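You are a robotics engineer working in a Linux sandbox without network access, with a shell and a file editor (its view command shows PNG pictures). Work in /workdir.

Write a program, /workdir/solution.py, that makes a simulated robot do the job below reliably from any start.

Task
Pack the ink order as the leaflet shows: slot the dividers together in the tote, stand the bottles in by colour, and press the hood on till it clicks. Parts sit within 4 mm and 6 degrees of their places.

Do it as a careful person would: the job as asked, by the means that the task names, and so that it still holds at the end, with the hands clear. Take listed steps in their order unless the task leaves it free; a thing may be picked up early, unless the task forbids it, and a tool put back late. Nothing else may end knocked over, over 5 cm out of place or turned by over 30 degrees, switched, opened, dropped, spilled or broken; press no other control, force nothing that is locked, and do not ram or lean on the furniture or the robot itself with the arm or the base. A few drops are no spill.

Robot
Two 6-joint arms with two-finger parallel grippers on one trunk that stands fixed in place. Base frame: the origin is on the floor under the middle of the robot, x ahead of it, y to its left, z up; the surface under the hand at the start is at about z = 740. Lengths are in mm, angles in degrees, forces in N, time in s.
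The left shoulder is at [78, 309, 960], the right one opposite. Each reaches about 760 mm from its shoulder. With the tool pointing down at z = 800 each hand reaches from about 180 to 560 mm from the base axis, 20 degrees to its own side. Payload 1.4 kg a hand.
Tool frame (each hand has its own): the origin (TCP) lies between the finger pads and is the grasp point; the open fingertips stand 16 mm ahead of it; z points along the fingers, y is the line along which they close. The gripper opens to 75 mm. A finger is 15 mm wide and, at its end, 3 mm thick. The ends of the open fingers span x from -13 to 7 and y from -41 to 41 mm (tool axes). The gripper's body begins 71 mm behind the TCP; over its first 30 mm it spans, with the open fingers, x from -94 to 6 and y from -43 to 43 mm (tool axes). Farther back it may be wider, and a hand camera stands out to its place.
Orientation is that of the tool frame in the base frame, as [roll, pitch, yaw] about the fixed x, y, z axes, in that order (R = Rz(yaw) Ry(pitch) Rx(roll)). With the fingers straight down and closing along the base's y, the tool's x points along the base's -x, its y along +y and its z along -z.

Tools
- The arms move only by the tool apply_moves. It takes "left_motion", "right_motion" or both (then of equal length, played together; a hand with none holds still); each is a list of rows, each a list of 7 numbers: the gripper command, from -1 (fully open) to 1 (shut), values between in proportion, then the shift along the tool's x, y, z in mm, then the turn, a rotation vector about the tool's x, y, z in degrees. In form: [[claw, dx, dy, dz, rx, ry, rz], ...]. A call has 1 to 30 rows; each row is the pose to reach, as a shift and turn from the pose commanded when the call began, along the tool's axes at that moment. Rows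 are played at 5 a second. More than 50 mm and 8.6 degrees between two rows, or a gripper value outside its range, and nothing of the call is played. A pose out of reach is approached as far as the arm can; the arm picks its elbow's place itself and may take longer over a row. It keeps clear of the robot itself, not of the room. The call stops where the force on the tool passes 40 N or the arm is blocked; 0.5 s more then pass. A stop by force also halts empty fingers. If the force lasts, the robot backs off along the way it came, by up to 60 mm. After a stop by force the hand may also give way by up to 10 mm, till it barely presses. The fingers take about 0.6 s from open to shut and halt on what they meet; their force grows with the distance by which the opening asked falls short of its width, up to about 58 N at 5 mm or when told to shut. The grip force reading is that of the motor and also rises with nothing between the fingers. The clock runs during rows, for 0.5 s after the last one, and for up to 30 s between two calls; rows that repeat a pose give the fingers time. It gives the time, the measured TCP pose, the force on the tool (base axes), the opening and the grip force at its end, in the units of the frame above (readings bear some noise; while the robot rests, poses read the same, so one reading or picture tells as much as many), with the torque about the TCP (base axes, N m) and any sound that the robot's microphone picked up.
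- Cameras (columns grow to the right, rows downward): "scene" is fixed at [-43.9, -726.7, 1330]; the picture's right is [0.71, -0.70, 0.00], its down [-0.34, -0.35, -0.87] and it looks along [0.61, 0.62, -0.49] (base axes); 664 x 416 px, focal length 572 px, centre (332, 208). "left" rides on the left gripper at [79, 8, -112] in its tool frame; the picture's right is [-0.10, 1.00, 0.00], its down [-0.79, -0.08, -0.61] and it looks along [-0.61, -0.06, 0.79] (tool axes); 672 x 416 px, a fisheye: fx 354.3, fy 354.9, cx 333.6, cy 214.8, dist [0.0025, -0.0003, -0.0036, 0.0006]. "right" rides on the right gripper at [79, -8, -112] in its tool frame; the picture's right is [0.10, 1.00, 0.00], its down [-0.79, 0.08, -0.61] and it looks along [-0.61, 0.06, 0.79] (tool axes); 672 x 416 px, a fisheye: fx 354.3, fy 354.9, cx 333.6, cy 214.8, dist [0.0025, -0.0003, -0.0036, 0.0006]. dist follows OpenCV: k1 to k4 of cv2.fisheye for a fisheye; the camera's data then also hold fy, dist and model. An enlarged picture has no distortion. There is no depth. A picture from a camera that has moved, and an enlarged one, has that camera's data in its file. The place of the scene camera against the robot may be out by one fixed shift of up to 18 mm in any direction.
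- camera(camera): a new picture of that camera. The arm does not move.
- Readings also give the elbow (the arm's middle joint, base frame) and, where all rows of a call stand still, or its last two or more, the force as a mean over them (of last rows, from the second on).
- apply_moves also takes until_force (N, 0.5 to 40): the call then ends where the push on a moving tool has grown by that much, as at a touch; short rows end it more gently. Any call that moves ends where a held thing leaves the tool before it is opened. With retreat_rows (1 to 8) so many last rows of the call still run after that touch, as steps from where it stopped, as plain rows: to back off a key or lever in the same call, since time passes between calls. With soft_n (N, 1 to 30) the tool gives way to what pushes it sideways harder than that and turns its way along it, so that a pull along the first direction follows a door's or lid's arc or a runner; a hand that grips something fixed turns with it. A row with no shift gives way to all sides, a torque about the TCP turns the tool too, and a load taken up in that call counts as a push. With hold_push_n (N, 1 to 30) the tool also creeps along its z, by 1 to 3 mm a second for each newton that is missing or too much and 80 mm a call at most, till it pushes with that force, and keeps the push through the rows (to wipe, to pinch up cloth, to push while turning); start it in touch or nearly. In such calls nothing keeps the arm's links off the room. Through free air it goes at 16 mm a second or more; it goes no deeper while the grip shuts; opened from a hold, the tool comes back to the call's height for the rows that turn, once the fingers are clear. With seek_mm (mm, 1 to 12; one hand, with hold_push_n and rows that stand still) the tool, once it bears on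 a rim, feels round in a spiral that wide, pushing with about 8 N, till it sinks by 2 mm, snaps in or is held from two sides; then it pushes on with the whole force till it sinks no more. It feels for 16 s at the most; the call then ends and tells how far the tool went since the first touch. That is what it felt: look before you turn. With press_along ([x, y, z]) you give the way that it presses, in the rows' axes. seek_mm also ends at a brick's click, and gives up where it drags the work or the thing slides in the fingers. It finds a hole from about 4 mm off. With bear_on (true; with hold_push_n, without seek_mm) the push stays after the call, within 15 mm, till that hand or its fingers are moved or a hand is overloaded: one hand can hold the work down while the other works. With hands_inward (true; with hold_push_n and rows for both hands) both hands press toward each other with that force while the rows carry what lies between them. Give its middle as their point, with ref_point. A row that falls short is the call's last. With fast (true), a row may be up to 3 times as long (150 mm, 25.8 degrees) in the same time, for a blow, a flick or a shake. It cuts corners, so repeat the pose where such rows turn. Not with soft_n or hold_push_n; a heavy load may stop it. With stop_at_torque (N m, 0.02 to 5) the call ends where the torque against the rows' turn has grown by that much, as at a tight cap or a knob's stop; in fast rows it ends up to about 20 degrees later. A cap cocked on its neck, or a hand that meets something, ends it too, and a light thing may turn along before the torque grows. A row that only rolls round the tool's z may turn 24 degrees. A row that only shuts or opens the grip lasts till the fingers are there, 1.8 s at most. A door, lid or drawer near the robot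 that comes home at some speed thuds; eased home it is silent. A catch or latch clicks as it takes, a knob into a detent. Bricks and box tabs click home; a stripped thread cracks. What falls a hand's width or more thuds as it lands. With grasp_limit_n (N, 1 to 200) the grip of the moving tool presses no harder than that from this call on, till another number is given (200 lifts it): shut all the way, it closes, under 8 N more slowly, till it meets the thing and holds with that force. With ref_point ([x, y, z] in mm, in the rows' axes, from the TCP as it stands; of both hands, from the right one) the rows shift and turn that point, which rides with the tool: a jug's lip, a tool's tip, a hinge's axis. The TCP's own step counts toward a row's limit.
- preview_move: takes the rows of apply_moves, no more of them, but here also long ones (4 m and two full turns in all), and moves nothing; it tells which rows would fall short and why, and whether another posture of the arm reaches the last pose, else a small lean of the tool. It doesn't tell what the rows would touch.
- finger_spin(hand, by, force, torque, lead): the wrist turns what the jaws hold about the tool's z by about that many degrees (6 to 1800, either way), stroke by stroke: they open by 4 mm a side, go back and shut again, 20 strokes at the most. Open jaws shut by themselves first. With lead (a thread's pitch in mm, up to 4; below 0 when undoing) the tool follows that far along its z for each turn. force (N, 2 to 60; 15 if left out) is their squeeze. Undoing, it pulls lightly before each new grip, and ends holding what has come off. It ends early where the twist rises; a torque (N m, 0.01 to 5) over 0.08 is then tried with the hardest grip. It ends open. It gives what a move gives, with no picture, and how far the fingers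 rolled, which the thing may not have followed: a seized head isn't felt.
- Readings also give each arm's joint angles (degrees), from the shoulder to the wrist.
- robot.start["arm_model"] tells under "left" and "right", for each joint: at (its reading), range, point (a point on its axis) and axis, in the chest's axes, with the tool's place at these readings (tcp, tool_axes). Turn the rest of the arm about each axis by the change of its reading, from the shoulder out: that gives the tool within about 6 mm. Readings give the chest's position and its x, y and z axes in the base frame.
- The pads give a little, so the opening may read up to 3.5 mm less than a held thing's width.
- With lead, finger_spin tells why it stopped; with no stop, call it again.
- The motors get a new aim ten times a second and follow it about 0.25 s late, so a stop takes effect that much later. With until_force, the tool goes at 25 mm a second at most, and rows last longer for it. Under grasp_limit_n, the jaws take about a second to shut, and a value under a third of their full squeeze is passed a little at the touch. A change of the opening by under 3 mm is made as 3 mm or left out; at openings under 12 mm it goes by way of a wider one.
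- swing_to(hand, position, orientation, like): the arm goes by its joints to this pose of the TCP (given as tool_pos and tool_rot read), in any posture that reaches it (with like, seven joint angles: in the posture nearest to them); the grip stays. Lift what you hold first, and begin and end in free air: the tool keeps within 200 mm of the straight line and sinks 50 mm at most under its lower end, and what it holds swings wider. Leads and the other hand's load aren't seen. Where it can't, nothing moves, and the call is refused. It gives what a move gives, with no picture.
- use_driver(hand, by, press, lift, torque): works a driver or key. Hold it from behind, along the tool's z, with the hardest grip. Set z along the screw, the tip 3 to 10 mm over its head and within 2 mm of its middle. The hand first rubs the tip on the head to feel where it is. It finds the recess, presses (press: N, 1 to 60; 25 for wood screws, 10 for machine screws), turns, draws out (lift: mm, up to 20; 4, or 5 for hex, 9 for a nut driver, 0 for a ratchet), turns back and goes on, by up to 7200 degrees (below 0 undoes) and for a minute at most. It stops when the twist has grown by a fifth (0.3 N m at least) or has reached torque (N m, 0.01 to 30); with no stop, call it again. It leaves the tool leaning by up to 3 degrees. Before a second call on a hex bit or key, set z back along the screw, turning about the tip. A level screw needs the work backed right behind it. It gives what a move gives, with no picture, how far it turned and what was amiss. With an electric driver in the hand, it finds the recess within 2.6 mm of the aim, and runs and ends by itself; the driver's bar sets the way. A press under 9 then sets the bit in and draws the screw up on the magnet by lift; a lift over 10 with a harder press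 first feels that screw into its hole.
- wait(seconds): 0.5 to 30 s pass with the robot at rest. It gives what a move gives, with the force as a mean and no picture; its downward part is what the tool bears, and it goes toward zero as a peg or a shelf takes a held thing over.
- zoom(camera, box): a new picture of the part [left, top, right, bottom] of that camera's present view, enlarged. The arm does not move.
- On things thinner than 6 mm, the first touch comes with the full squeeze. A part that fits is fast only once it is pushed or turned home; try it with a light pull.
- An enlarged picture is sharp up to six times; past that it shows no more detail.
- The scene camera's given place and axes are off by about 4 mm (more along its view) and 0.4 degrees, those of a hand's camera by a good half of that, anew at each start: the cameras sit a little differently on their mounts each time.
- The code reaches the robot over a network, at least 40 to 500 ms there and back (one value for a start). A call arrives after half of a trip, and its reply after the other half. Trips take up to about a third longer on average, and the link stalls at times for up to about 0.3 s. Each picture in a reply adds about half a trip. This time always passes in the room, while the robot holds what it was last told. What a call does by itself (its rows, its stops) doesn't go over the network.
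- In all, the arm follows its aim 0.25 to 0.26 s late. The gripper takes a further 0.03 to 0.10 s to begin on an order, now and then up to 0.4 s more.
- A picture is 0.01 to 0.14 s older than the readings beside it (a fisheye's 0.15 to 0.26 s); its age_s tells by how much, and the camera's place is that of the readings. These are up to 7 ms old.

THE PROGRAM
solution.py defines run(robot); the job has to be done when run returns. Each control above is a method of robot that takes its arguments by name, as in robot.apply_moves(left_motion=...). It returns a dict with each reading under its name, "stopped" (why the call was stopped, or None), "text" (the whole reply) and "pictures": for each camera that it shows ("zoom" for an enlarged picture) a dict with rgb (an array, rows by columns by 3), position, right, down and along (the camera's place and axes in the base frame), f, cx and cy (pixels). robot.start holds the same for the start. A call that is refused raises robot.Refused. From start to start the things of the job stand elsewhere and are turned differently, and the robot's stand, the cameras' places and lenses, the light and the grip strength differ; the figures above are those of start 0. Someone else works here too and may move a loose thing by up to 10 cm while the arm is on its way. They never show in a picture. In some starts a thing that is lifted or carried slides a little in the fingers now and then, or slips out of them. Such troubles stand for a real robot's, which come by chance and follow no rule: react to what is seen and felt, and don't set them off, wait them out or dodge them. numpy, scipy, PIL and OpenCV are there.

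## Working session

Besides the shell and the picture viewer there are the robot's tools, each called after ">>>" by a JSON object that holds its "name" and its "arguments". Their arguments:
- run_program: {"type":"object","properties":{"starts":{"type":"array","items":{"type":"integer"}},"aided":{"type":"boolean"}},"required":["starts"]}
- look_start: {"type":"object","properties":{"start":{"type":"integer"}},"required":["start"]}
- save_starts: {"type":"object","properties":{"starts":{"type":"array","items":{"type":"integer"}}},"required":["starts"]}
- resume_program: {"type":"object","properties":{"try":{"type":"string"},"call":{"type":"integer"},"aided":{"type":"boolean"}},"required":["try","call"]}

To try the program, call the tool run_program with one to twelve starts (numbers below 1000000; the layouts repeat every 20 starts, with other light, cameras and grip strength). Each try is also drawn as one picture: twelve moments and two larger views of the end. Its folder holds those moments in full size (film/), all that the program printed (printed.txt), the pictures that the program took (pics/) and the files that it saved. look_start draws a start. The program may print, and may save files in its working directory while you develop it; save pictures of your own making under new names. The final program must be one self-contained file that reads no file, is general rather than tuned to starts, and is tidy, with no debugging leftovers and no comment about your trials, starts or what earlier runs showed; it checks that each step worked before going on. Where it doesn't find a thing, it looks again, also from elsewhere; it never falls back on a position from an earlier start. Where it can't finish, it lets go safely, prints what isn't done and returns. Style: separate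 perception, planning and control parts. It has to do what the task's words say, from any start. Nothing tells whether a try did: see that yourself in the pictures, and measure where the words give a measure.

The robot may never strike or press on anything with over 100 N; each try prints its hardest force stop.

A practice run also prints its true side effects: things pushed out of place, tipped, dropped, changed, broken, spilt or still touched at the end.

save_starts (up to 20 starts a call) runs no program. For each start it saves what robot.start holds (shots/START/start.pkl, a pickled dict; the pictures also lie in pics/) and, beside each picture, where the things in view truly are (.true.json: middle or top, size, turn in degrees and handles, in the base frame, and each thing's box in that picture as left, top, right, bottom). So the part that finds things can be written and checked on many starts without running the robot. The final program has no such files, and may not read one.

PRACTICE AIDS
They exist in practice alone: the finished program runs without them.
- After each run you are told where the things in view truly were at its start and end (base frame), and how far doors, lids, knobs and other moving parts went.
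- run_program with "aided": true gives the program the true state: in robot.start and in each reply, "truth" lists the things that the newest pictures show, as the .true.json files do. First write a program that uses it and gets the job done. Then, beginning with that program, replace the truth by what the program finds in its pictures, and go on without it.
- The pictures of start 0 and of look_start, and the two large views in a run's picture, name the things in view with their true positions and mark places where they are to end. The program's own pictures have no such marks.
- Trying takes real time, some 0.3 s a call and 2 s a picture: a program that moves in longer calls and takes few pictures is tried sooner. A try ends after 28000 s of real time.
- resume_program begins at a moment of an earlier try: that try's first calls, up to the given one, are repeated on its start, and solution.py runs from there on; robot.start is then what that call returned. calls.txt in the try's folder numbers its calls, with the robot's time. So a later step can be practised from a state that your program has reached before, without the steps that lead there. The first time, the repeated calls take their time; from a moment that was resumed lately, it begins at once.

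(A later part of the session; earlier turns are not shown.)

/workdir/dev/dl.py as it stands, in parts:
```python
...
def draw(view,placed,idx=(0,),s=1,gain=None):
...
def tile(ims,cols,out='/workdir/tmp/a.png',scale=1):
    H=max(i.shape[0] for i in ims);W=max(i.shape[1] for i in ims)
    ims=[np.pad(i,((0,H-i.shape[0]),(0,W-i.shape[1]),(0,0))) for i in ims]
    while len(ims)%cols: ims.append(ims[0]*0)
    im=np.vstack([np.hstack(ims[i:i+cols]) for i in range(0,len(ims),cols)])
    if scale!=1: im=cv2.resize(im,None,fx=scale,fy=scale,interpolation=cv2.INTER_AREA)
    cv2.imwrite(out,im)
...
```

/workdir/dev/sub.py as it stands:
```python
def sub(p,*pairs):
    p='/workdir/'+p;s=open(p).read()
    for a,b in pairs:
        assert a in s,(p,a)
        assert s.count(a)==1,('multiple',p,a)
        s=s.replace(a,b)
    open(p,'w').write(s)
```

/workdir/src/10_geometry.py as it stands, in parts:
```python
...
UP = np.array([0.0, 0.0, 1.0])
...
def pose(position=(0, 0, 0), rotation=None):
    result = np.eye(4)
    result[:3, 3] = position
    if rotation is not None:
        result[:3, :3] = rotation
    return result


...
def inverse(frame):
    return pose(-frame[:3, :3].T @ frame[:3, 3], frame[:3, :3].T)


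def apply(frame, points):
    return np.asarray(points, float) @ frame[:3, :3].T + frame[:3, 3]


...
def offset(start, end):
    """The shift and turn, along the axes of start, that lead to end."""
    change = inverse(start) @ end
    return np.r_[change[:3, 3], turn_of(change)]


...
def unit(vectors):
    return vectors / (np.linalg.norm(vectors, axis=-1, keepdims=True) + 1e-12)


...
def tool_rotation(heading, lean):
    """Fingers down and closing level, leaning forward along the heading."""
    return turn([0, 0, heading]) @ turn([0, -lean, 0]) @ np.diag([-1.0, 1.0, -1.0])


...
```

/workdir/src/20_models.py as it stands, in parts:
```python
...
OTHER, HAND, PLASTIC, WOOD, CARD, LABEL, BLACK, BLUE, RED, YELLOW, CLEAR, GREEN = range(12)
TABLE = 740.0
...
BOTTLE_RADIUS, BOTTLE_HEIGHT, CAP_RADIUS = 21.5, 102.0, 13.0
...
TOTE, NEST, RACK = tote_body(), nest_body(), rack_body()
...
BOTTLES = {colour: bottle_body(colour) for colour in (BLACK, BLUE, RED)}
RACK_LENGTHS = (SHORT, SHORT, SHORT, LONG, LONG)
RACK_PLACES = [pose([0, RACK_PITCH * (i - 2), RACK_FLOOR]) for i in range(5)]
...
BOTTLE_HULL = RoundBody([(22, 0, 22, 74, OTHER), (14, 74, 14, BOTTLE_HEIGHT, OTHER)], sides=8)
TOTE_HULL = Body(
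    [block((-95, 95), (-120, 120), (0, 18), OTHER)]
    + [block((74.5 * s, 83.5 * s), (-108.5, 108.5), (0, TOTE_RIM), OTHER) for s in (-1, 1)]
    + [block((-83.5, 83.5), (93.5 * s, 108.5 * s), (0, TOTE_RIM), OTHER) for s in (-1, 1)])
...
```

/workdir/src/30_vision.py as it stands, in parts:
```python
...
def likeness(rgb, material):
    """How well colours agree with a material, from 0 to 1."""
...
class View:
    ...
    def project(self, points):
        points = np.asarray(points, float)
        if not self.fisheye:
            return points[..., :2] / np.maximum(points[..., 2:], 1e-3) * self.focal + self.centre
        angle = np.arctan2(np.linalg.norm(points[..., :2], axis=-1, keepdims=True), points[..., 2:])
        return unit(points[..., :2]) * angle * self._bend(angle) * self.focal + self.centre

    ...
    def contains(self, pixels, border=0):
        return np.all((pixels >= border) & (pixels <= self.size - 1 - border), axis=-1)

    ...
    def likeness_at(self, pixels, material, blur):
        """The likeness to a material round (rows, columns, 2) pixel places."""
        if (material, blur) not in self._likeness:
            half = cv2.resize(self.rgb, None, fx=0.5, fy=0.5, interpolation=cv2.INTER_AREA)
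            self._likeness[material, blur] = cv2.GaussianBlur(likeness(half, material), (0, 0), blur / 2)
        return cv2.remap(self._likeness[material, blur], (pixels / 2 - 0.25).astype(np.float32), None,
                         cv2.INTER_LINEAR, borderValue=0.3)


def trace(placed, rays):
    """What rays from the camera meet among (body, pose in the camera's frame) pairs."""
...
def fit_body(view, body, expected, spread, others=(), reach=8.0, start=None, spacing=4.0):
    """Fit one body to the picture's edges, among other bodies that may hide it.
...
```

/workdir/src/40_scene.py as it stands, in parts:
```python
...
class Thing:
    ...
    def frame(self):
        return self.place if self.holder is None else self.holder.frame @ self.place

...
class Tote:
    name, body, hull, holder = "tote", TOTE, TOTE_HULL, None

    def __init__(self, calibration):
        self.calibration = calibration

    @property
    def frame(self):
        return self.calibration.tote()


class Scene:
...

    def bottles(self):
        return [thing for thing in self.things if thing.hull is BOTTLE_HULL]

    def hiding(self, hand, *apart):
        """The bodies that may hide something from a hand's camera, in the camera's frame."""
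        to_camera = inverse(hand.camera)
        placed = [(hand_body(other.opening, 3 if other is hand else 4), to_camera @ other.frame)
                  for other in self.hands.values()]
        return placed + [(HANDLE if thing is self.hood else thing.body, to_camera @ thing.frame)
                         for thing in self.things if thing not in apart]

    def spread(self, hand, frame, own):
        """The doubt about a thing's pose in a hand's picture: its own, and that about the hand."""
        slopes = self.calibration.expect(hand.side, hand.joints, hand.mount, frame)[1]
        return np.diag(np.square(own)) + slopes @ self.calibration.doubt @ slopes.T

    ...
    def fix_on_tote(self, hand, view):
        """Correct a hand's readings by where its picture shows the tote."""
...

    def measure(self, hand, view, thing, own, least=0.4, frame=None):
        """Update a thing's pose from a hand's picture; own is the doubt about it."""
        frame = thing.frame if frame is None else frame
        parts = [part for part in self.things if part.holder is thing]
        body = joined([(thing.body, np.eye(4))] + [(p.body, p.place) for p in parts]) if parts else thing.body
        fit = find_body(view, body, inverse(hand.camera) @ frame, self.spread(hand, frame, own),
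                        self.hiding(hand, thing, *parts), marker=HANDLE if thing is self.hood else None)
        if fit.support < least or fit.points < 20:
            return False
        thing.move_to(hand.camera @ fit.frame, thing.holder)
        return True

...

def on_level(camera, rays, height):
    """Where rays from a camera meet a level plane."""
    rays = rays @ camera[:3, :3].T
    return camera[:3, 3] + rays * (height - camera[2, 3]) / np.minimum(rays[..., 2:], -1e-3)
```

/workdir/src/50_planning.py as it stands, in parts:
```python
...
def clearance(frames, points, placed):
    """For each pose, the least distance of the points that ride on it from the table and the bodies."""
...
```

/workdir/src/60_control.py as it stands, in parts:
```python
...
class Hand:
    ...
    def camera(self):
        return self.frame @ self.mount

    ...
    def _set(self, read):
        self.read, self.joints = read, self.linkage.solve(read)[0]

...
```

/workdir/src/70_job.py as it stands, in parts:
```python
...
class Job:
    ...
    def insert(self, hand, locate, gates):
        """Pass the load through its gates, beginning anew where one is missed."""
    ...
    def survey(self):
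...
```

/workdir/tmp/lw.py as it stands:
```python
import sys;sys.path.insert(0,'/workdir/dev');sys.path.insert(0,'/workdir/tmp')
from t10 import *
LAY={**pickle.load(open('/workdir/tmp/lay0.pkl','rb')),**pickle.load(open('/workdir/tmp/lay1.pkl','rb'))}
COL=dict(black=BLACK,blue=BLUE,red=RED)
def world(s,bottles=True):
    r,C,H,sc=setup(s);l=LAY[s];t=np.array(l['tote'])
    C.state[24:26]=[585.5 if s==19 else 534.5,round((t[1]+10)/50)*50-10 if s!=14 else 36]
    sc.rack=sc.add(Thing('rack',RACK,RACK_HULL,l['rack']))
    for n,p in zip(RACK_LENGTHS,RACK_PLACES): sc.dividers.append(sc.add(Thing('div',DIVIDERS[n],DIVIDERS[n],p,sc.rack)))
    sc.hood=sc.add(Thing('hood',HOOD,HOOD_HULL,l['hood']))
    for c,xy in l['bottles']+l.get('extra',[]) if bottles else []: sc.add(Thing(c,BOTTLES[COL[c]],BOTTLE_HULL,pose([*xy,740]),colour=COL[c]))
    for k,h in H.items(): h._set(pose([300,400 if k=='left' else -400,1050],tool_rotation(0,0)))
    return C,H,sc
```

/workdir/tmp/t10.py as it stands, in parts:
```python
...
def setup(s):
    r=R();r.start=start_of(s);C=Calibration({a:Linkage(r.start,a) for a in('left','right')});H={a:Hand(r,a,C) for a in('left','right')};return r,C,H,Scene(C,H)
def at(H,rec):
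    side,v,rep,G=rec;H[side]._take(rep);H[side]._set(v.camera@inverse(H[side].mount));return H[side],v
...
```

View /workdir/tmp/a.png

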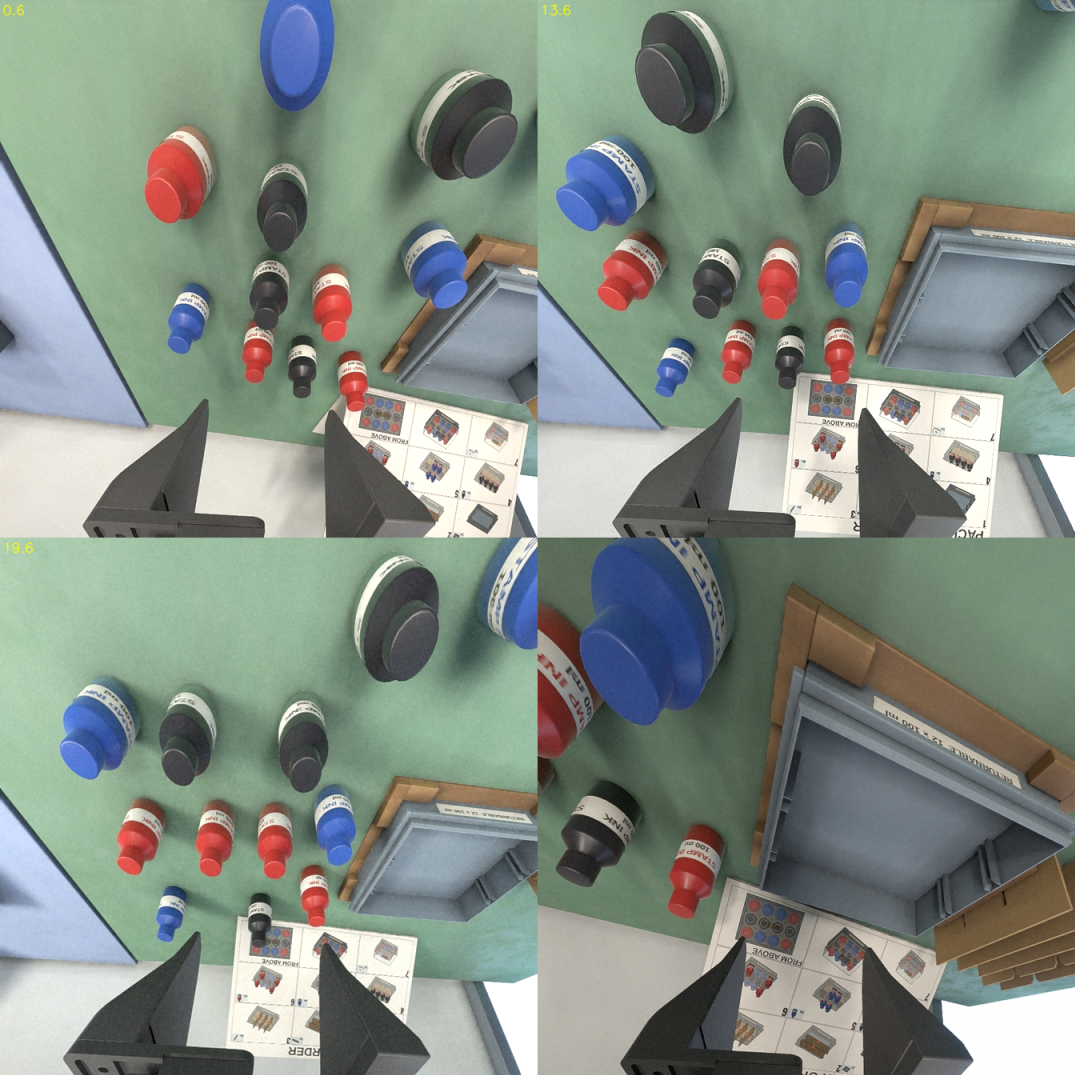

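```bash
cd /workdir; export OMP_NUM_THREADS=1; python - <<'E'
import sys; sys.path.insert(0,'dev')
from sub import sub
sub('src/30_vision.py',('''            self._likeness[material, blur] = cv2.GaussianBlur(likeness(half, material), (0, 0), blur / 2)
''','''            alike = likeness(half, material)
            if material == BLACK:
                alike *= np.clip(4 - 5 * half[..., 1] / np.median(half[..., 1]), 0, 1)
            self._likeness[material, blur] = cv2.GaussianBlur(alike, (0, 0), blur / 2)
'''))
sub('src/40_scene.py',('''    def bottles(self):
        return [thing for thing in self.things if thing.hull is BOTTLE_HULL]
''','''    def loose_bottles(self, colours=BOTTLES):
        return [thing for thing in self.things if thing.colour in colours and thing.holder is None]
'''),('''

def on_level(''','''
    def find_bottles(self, hand, view):
        """Bring the bottles on the table up to date: add the new ones and forget those that are gone."""
        unseen = self.loose_bottles()
        fixed = [(thing.hull, thing.frame) for thing in self.things if thing not in unseen]
        seen = []
        for colour, spot in bottle_spots(view, hand.camera):
            middle = spot[None] + 10 * UP
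            if (any(np.linalg.norm(spot - other.frame[:3, 3]) < 40 for other in seen)
                    or any(body.clearance(apply(inverse(frame), middle))[0] < 10 for body, frame in fixed)):
                continue
            known = [old for old in unseen if np.linalg.norm(spot - old.frame[:3, 3]) < 30]
            bottle = next((old for old in known if old.colour == colour), None) or Thing(
                f"{COLOUR_NAMES[colour]} bottle", BOTTLES[colour], BOTTLE_HULL, pose(spot), colour=colour)
            if self.measure(hand, view, bottle, [5, 5, 1, 0.3, 0.3, 0.1], 0.45, pose(spot), tries=0):
                seen.append(bottle)
                unseen = [old for old in unseen if old not in known]
                self.things = [thing for thing in self.things if thing not in known] + [bottle]
        for bottle in unseen:
            if self.shows_gone(hand, view, bottle):
                self.things.remove(bottle)
        return seen

    def shows_gone(self, hand, view, bottle):
        """Whether the bottle's top would be in plain view, but its colour is not there."""
        points = apply(inverse(hand.camera) @ bottle.frame, BOTTLE_TOP)
        pixels = view.project(points)
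        free = trace(self.hiding(hand, bottle), unit(points))[0] > np.linalg.norm(points, axis=1)
        free &= view.contains(pixels, 5) & (points[:, 2] > 0)
        return free.mean() > 0.7 and view.likeness_at(pixels[None, free], bottle.colour, 1.5).mean() < 0.4


def bottle_spots(view, camera):
    """The places on the table where the picture has a bottle's colour, as (colour, place), best first."""
    grid = np.stack(np.meshgrid(np.arange(200, 820, 4), np.arange(-680, 300, 4), TABLE), -1)[:, :, 0]
    tops = [view.project(apply(inverse(camera), grid + point)) for point in BOTTLE_TOP]
    found = []
    for colour in BOTTLES:
        score = np.mean([view.likeness_at(pixels, colour, 1.5) for pixels in tops], 0)
        score = cv2.GaussianBlur(score, (0, 0), 0.8)
        peaks = (score > 0.55) & (score == cv2.dilate(score, np.ones((9, 9))))
        found += [(merit, colour, spot) for merit, spot in zip(score[peaks], grid[peaks])]
    return [(colour, spot) for _, colour, spot in sorted(found, key=lambda item: -item[0])[:40]]


def on_level('''),
('def measure(self, hand, view, thing, own, least=0.4, frame=None):','def measure(self, hand, view, thing, own, least=0.4, frame=None, tries=4):'),
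('self.hiding(hand, thing, *parts), marker=','self.hiding(hand, thing, *parts), tries=tries,\n                        marker='))
sub('src/20_models.py',('RACK_LENGTHS = ','''COLOUR_NAMES = {BLACK: "black", BLUE: "blue", RED: "red"}
BOTTLE_TOP = np.array([(r * np.cos(a), r * np.sin(a), z) for a in np.arange(8) * np.pi / 4
                       for r, z in ((10, BOTTLE_HEIGHT), (18, 71))])
RACK_LENGTHS = '''))
E
cat > tmp/b1.py <<'E'
from lw import *
ex={}
for s in range(int(sys.argv[1]),20,2):
    r,C,H,sc=setup(s);S=survey(s)
    sc.fix_on_tote(*at(H,S[2]));sc.fix_on_tote(*at(H,S[7]));H['left']._set(pose([300,400,1050],tool_rotation(0,0)))
    t=time.process_time();h,v=at(H,S[6]);sp=bottle_spots(v,h.camera);seen=sc.find_bottles(h,v);t=time.process_time()-t
    for i in (7,8,9): sc.find_bottles(*at(H,S[i]))
    T=LAY[s]['bottles'];B=sc.loose_bottles();P=np.array([b.frame[:2,3] for b in B]);Q=np.array([b[1] for b in T])
    D=np.linalg.norm(P[:,None]-Q,axis=2);m=D.min(1)<25;off=np.median(P[m]-Q[D.argmin(1)[m]],0);D=np.linalg.norm(P[:,None]-off-Q,axis=2);m=D.min(1)<15
    extra=[(COLOUR_NAMES[b.colour],(b.frame[:2,3]-off).round()) for b,k in zip(B,m) if not k];ex[s]=extra
    wrong=sum(COLOUR_NAMES[b.colour]!=T[j][0] for b,j,k in zip(B,D.argmin(1),m) if k)
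    print(s,'spots',len(sp),'seen',len(seen),'all',len(B),'err %.1f'%D.min(1)[m].max(),'wrong',wrong,'extra',extra,'miss',[T[j] for j in np.flatnonzero(D.min(0)>15)],'%.1fs'%t,flush=True)
pickle.dump(ex,open(f'tmp/ex{sys.argv[1]}.pkl','wb'))
E
python tmp/b1.py 0 > tmp/l0.txt 2>&1 & python tmp/b1.py 1 > tmp/l1.txt 2>&1; wait; cat tmp/l0.txt tmp/l1.txt | sort -n | sed 's/array//g'
```

```text
                                                                          ~~~~~~~~~~~~~~~^^^^^
                                                                          ~~~~~~~~~~~~~~~^^^^^
                                              ^^^^^^^^^^^^
                                              ^^^^^^^^^^^^
    return [thing for thing in self.things if thing.colour in colours and thing.holder is None]
    return [thing for thing in self.things if thing.colour in colours and thing.holder is None]
    t=time.process_time();h,v=at(H,S[6]);sp=bottle_spots(v,h.camera);seen=sc.find_bottles(h,v);t=time.process_time()-t
    t=time.process_time();h,v=at(H,S[6]);sp=bottle_spots(v,h.camera);seen=sc.find_bottles(h,v);t=time.process_time()-t
    unseen = self.loose_bottles()
    unseen = self.loose_bottles()
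  File "/workdir/src/40_scene.py", line 123, in loose_bottles
  File "/workdir/src/40_scene.py", line 123, in loose_bottles
  File "/workdir/src/40_scene.py", line 202, in find_bottles
  File "/workdir/src/40_scene.py", line 202, in find_bottles
  File "/workdir/tmp/b1.py", line 6, in <module>
  File "/workdir/tmp/b1.py", line 6, in <module>
AttributeError: 'Tote' object has no attribute 'colour'
AttributeError: 'Tote' object has no attribute 'colour'
Traceback (most recent call last):
Traceback (most recent call last):
```

```bash
cd /workdir; export OMP_NUM_THREADS=1; python - <<'E'
import sys; sys.path.insert(0,'dev')
from sub import sub
sub('src/40_scene.py',('name, body, hull, holder = "tote", TOTE, TOTE_HULL, None','name, body, hull, holder, colour = "tote", TOTE, TOTE_HULL, None, OTHER'))
E
python tmp/b1.py 0 > tmp/l0.txt 2>&1 & python tmp/b1.py 1 > tmp/l1.txt 2>&1; wait; cat tmp/l0.txt tmp/l1.txt | sort -n | sed 's/array//g' | cut -c1-220
```

```text
0 spots 18 seen 9 all 10 err 4.7 wrong 0 extra [('red', ([ 603., -346.])), ('black', ([ 816., -146.]))] miss [('blue', [353.0, -134.0]), ('black', [378.0, -223.0]), ('black', [619.0, -271.0])] 0.5s
1 spots 19 seen 5 all 5 err 7.3 wrong 0 extra [('red', ([ 593., -353.]))] miss [('red', [511.0, -264.0]), ('blue', [328.0, -131.0]), ('blue', [435.0, -421.0]), ('red', [613.0, -183.0]), ('black', [421.0, -195.0]), ('blac
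2 spots 18 seen 5 all 5 err 4.6 wrong 0 extra [('red', ([ 575., -377.]))] miss [('blue', [335.0, -121.0]), ('blue', [341.0, -345.0]), ('red', [594.0, -191.0]), ('black', [344.0, -187.0]), ('black', [385.0, -263.0]), ('bl
3 spots 17 seen 3 all 3 err 4.0 wrong 0 extra [] miss [('blue', [357.0, -145.0]), ('blue', [326.0, -376.0]), ('red', [669.0, -205.0]), ('black', [376.0, -230.0]), ('black', [515.0, -393.0]), ('black', [652.0, -305.0]), (
4 spots 15 seen 3 all 4 err 8.6 wrong 0 extra [] miss [('red', [526.0, -315.0]), ('blue', [352.0, -162.0]), ('blue', [387.0, -488.0]), ('black', [519.0, -389.0]), ('black', [358.0, -362.0]), ('black', [594.0, -310.0]), (
5 spots 18 seen 6 all 6 err 9.3 wrong 0 extra [] miss [('blue', [378.0, -137.0]), ('blue', [356.0, -277.0]), ('black', [515.0, -338.0]), ('black', [579.0, -262.0]), ('blue', [559.0, -452.0])] 0.5s
6 spots 13 seen 3 all 3 err 1.1 wrong 0 extra [] miss [('blue', [328.0, -159.0]), ('blue', [323.0, -370.0]), ('black', [328.0, -270.0]), ('black', [515.0, -389.0]), ('black', [420.0, -401.0]), ('black', [590.0, -314.0]),
7 spots 19 seen 5 all 5 err 6.7 wrong 0 extra [] miss [('red', [503.0, -264.0]), ('blue', [394.0, -119.0]), ('red', [673.0, -186.0]), ('black', [360.0, -194.0]), ('black', [328.0, -321.0]), ('black', [671.0, -275.0])] 0.
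8 spots 19 seen 4 all 4 err 5.2 wrong 0 extra [('red', ([ 675., -337.]))] miss [('blue', [362.0, -120.0]), ('blue', [351.0, -355.0]), ('red', [634.0, -176.0]), ('black', [392.0, -230.0]), ('black', [515.0, -338.0]), ('bl
9 spots 17 seen 8 all 8 err 3.1 wrong 0 extra [('red', ([ 577., -262.]))] miss [('blue', [352.0, -117.0]), ('blue', [384.0, -433.0]), ('black', [366.0, -276.0]), ('black', [514.0, -342.0])] 0.4s
10 spots 21 seen 5 all 5 err 6.7 wrong 0 extra [] miss [('red', [521.0, -267.0]), ('blue', [370.0, -162.0]), ('black', [344.0, -240.0]), ('black', [518.0, -333.0]), ('black', [681.0, -283.0]), ('blue', [646.0, -435.0])] 
11 spots 17 seen 4 all 5 err 6.2 wrong 0 extra [('red', ([ 605., -424.]))] miss [('blue', [359.0, -119.0]), ('blue', [325.0, -336.0]), ('black', [332.0, -221.0]), ('black', [516.0, -380.0]), ('black', [607.0, -306.0]), (
12 spots 16 seen 3 all 3 err 7.3 wrong 0 extra [] miss [('red', [518.0, -310.0]), ('blue', [378.0, -132.0]), ('blue', [318.0, -396.0]), ('black', [515.0, -388.0]), ('black', [433.0, -400.0]), ('black', [605.0, -313.0]), 
13 spots 15 seen 3 all 3 err 4.0 wrong 0 extra [] miss [('red', [509.0, -367.0]), ('blue', [324.0, -192.0]), ('blue', [444.0, -515.0]), ('black', [515.0, -438.0]), ('black', [384.0, -425.0]), ('black', [620.0, -353.0]), 
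14 spots 18 seen 5 all 6 err 9.9 wrong 0 extra [('red', ([ 613., -318.]))] miss [('blue', [382.0, -143.0]), ('blue', [346.0, -314.0]), ('black', [370.0, -219.0]), ('black', [519.0, -282.0]), ('black', [424.0, -305.0]), (
15 spots 39 seen 3 all 3 err 3.7 wrong 0 extra [] miss [('blue', [370.0, -182.0]), ('blue', [385.0, -426.0]), ('black', [361.0, -260.0]), ('black', [434.0, -263.0]), ('black', [481.0, -339.0]), ('black', [600.0, -265.0])
16 spots 19 seen 5 all 6 err 5.1 wrong 0 extra [('red', ([ 591., -339.]))] miss [('red', [508.0, -267.0]), ('blue', [361.0, -132.0]), ('blue', [360.0, -293.0]), ('black', [408.0, -219.0]), ('black', [515.0, -338.0]), ('b
17 spots 17 seen 6 all 6 err 5.8 wrong 0 extra [('red', ([ 595., -385.]))] miss [('blue', [349.0, -167.0]), ('blue', [403.0, -442.0]), ('black', [338.0, -259.0]), ('black', [515.0, -338.0]), ('black', [424.0, -210.0]), (
18 spots 18 seen 7 all 8 err 7.8 wrong 0 extra [('red', ([ 594., -373.])), ('black', ([809., 150.]))] miss [('red', [523.0, -260.0]), ('black', [515.0, -336.0]), ('black', [600.0, -259.0]), ('red', [470.0, -451.0]), ('bl
19 spots 20 seen 2 all 2 err 1.4 wrong 0 extra [] miss [('red', [554.0, -312.0]), ('blue', [366.0, -166.0]), ('blue', [466.0, -479.0]), ('black', [389.0, -252.0]), ('black', [457.0, -299.0]), ('black', [463.0, -402.0]), 
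```

```bash
cd /workdir; export OMP_NUM_THREADS=1; cat > tmp/b2.py <<'E'
from lw import *
ims=[]
for s in (3,19):
    r,C,H,sc=setup(s);S=survey(s)
    sc.fix_on_tote(*at(H,S[2]));sc.fix_on_tote(*at(H,S[7]));H['left']._set(pose([300,400,1050],tool_rotation(0,0)))
    h,v=at(H,S[6]);print(sc.fix_on_tote(h,v));sp=bottle_spots(v,h.camera);placed=[]
    for c,p in sp[:14]:
        f=fit_body(v,BOTTLES[c],inverse(h.camera)@pose(p),sc.spread(h,pose(p),[5,5,1,.3,.3,.1]),sc.hiding(h))
        print(COLOUR_NAMES[c],p,'%.2f'%f.support,f.points,offset(inverse(h.camera)@pose(p),f.frame).round(1));placed.append((BOTTLES[c],f.frame))
    im=draw(v,placed[:11],range(11),s=2);ims.append(im[100:1050,100:1000])
tile(ims,2,scale=.85)
E
python tmp/b2.py
```

```text
True
black [ 816. -488.  740.] 0.00 0 [0. 0. 0. 0. 0. 0.]
black [ 816. -152.  740.] 0.17 15 [-0.8  2.6 -0.   0.   0.   0.1]
black [ 428. -312.  740.] 0.64 100 [ 2.3  2.9 -1.1  0.   0.   0.1]
black [ 504. -392.  740.] 0.69 153 [ 5.7 -1.6 -2.   0.  -0.1  0.1]
black [548. -32. 740.] 0.20 149 [-0.8  1.2  1.4  0.1  0.1  0. ]
black [ 368. -232.  740.] 0.31 128 [ 0.7  1.4  1.3 -0.1  0.2  0. ]
black [ 632. -308.  740.] 0.34 147 [-0.1  1.1 -1.4  0.1  0.   0. ]
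blue [ 516. -244.  740.] 0.58 123 [ 8.4  3.4 -1.7  0.1 -0.1  0.3]
blue [ 548. -484.  740.] 0.65 163 [ 9.  -7.5 -2.7 -0.1 -0.   0. ]
red [ 492. -312.  740.] 0.47 128 [ 7.8  1.  -2.3 -0.  -0.1  0.2]
red [ 412. -416.  740.] 0.33 122 [ 2.  -4.  -2.   0.1  0.  -0.1]
red [ 648. -212.  740.] 0.14 144 [ 1.  -1.6 -0.4 -0.1 -0.  -0.1]
red [ 632. -408.  740.] 0.56 156 [11.3 -1.8 -2.1  0.1  0.   0.2]
black [ 596. -312.  740.] 0.19 145 [ 2.3  0.1  0.1  0.1 -0.1  0. ]
True
black [ 816. -156.  740.] 0.36 28 [ 2.9  2.8  0.2  0.  -0.   0.2]
black [ 816. -460.  740.] 0.19 42 [ 8.8  3.2  1.  -0.1  0.   0.4]
black [ 460. -300.  740.] 0.72 129 [ 3.1  2.1 -1.7  0.1 -0.3  0.1]
black [596. -32. 740.] 0.22 150 [-2.4 -1.4 -0.1 -0.  -0.1 -0. ]
black [ 464. -400.  740.] 0.72 134 [ 4.8 -1.8 -2.   0.  -0.3  0.1]
black [ 708. -316.  740.] 0.27 162 [-2.  -0.2  0.1 -0.1 -0.  -0. ]
black [ 392. -256.  740.] 0.35 117 [ 0.6  0.2 -0.5  0.2  0.1 -0. ]
black [536. -24. 740.] 0.27 94 [-2.  -2.3 -1.  -0.  -0.1 -0.1]
blue [ 524. -248.  740.] 0.15 120 [ 2.9  2.2  0.1 -0.1 -0.1  0.1]
blue [ 464. -472.  740.] 0.11 157 [ 0.2 -0.2  0.5 -0.2  0.1  0. ]
red [ 552. -312.  740.] 0.56 122 [ 8.9  0.8 -2.1  0.  -0.2  0.2]
red [ 564. -476.  740.] 0.58 167 [10.2 -6.3 -2.6  0.  -0.1  0.1]
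red [ 556. -384.  740.] 0.59 160 [10.  -3.  -2.1  0.  -0.1  0.2]
blue [ 708. -476.  740.] 0.70 165 [16.4 -6.3 -2.3  0.  -0.1  0.2]
```

View /workdir/tmp/a.png

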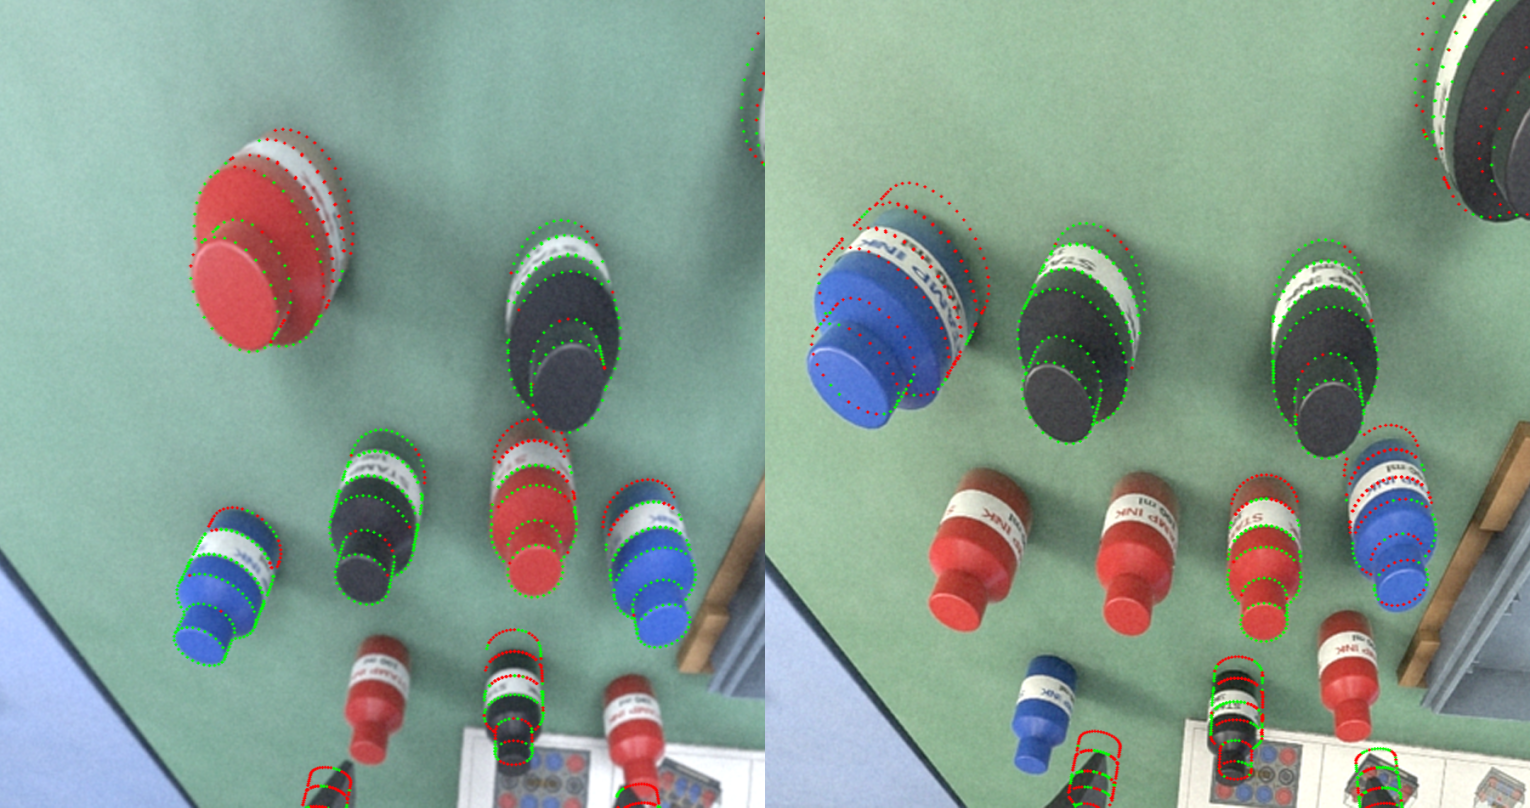

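```bash
cd /workdir; export OMP_NUM_THREADS=1; python - <<'E'
import sys; sys.path.insert(0,'dev')
from sub import sub
s=open('src/40_scene.py').read()
i=s.index('    def find_bottles(');j=s.index('def on_level(')
s=s[:i]+'''    def find_bottles(self, hand, view):
        """Bring the bottles on the table up to date: add the new ones and forget those that are gone."""
        unseen = self.loose_bottles()
        taken = [(thing.hull, thing.frame) for thing in self.things if thing not in unseen]
        for colour, spot in bottle_spots(view, hand.camera):
            if (any(body.clearance(apply(inverse(frame), [spot + 10 * UP]))[0] < 18 for body, frame in taken)
                    or self.in_view(hand, view, spot + BOTTLE_TOP, *unseen)[1].mean() < 0.5):
                continue
            known = [old for old in unseen if np.linalg.norm(spot - old.frame[:3, 3]) < 35]
            bottle = next((old for old in known if old.colour == colour), None) or Thing(
                f"{COLOUR_NAMES[colour]} bottle", BOTTLES[colour], BOTTLE_HULL, pose(spot), colour=colour)
            if self.measure(hand, view, bottle, [6, 6, 1, 0.3, 0.3, 0.1], 0.42, pose(spot), tries=0):
                taken.append((bottle.hull, bottle.frame))
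                unseen = [old for old in unseen if old not in known]
                self.things = [thing for thing in self.things if thing not in known] + [bottle]
        for bottle in unseen:
            if self.colour_share(hand, view, bottle) < 0.35:
                self.things.remove(bottle)

    def in_view(self, hand, view, points, *apart):
        """The points' pixels, and which of the points the picture shows."""
        seen = apply(inverse(hand.camera), points)
        pixels = view.project(seen)
        free = trace(self.hiding(hand, *apart), unit(seen))[0] > np.linalg.norm(seen, axis=1)
        return pixels, free & view.contains(pixels, 5) & (seen[:, 2] > 0)

    def colour_share(self, hand, view, bottle):
        """How much of a bottle's top has its colour in a picture; not a number if that is hidden."""
        pixels, shown = self.in_view(hand, view, apply(bottle.frame, BOTTLE_TOP), bottle)
        return view.likeness_at(pixels[None, shown], bottle.colour, 1.5).mean() if shown.mean() > 0.45 else np.nan


def bottle_spots(view, camera):
    """The places on the table where the colours are those of a bottle, as (colour, place), best first."""
    grid = np.stack(np.meshgrid(np.arange(200, 800, 4), np.arange(-680, 300, 4), TABLE), -1)[:, :, 0]
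    facing = np.arctan2(camera[1, 3] - grid[..., 1], camera[0, 3] - grid[..., 0])

    def ring(radius, height, angles):
        return [grid + np.stack([radius * np.cos(a), radius * np.sin(a), height + 0 * a], -1)
                for a in facing + np.radians(angles)[:, None, None]]

    coloured = [grid + point for point in BOTTLE_TOP] + ring(BOTTLE_RADIUS, 55, [-45, 0, 45])
    plain = ring(BOTTLE_RADIUS, 44, [-45, 0, 45]) + ring(CAP_RADIUS + 4, BOTTLE_HEIGHT, [130, 180, 230])
    coloured, plain = ([view.project(apply(inverse(camera), p)) for p in part] for part in (coloured, plain))
    found = []
    for colour in BOTTLES:
        inside, beside = (np.mean([view.likeness_at(pixels, colour, 1.0) for pixels in part], 0)
                          for part in (coloured, plain))
        score = cv2.GaussianBlur(inside - 0.45 * beside, (0, 0), 0.7)
        peaks = (inside > 0.6) & (score == cv2.dilate(score, np.ones((7, 7))))
        found += [(merit, colour, spot) for merit, spot in zip(score[peaks], grid[peaks])]
    return [(colour, spot) for _, colour, spot in sorted(found, key=lambda item: -item[0])[:60]]


'''+s[j:]
open('src/40_scene.py','w').write(s)
sub('tmp/b1.py',("seen=sc.find_bottles(h,v);","sc.fix_on_tote(h,v);sc.find_bottles(h,v);seen=sc.loose_bottles();"),("for i in (7,8,9): sc.find_bottles(*at(H,S[i]))","for i in (7,8,9): sc.fix_on_tote(*at(H,S[i]));sc.find_bottles(*at(H,S[i]))"))
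E
python tmp/b1.py 0 > tmp/l0.txt 2>&1 & python tmp/b1.py 1 > tmp/l1.txt 2>&1; wait; cat tmp/l0.txt tmp/l1.txt | sort -n | sed 's/array//g;s/\.0//g;s/[][(),'"'"']//g' | cut -c1-200
```

```text
0 spots 22 seen 10 all 10 err 11.5 wrong 0 extra red  594. -349. miss blue 353 -134 red 436 -426 0.7s
1 spots 21 seen 11 all 11 err 5 wrong 0 extra red  595. -356. miss blue 328 -131 1.1s
2 spots 21 seen 9 all 9 err 4.6 wrong 0 extra red  573. -374. miss blue 335 -121 blue 341 -345 black 344 -187 1.1s
3 spots 19 seen 8 all 9 err 3.5 wrong 0 extra red  648. -409. miss blue 326 -376 black 376 -230 red 421 -420 0.7s
4 spots 16 seen 9 all 9 err 3.8 wrong 0 extra red  613. -430. miss blue 352 -162 blue 387 -488 black 358 -362 0.8s
5 spots 20 seen 10 all 11 err 4 wrong 0 extra red  622. -363. miss blue 356 -277 0.9s
6 spots 18 seen 8 all 8 err 4 wrong 0 extra red  589. -413. miss blue 328 -159 blue 323 -370 black 328 -270 red 464 -499 1s
7 spots 21 seen 9 all 10 err 3.9 wrong 0 extra red  588. -372. miss black 360 -194 black 328 -321 1s
8 spots 19 seen 10 all 10 err 3.6 wrong 0 extra red  675. -343. miss blue 362 -120 blue 351 -355 1s
9 spots 19 seen 10 all 10 err 5.5 wrong 0 extra red  577. -265. miss blue 352 -117 blue 384 -433 1s
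10 spots 19 seen 10 all 11 err 7.6 wrong 0 extra red  588. -306. miss black 344 -240 1.1s
11 spots 19 seen 9 all 9 err 9.7 wrong 0 extra red  603. -422. miss blue 359 -119 blue 325 -336 black 332 -221 1.1s
12 spots 19 seen 10 all 11 err 7.6 wrong 0 extra red  591. -437. miss blue 318 -396 0.7s
13 spots 18 seen 11 all 11 err 3.2 wrong 0 extra red  619. -432. miss blue 324 -192 1.1s
14 spots 20 seen 10 all 10 err 13.9 wrong 0 extra red  623. -317. miss blue 382 -143 blue 346 -314 1s
15 spots 20 seen 10 all 11 err 3.7 wrong 0 extra red  589. -364. miss black 361 -260 0.7s
16 spots 23 seen 10 all 10 err 3.3 wrong 0 extra red  590. -340. miss blue 361 -132 blue 360 -293 1.1s
17 spots 19 seen 10 all 10 err 13.3 wrong 0 extra red  597. -388. miss blue 349 -167 black 338 -259 0.6s
18 spots 22 seen 12 all 12 err 6.8 wrong 0 extra red  592. -374. miss  1s
19 spots 26 seen 11 all 12 err 6.4 wrong 0 extra red  559. -387. miss  0.8s
```

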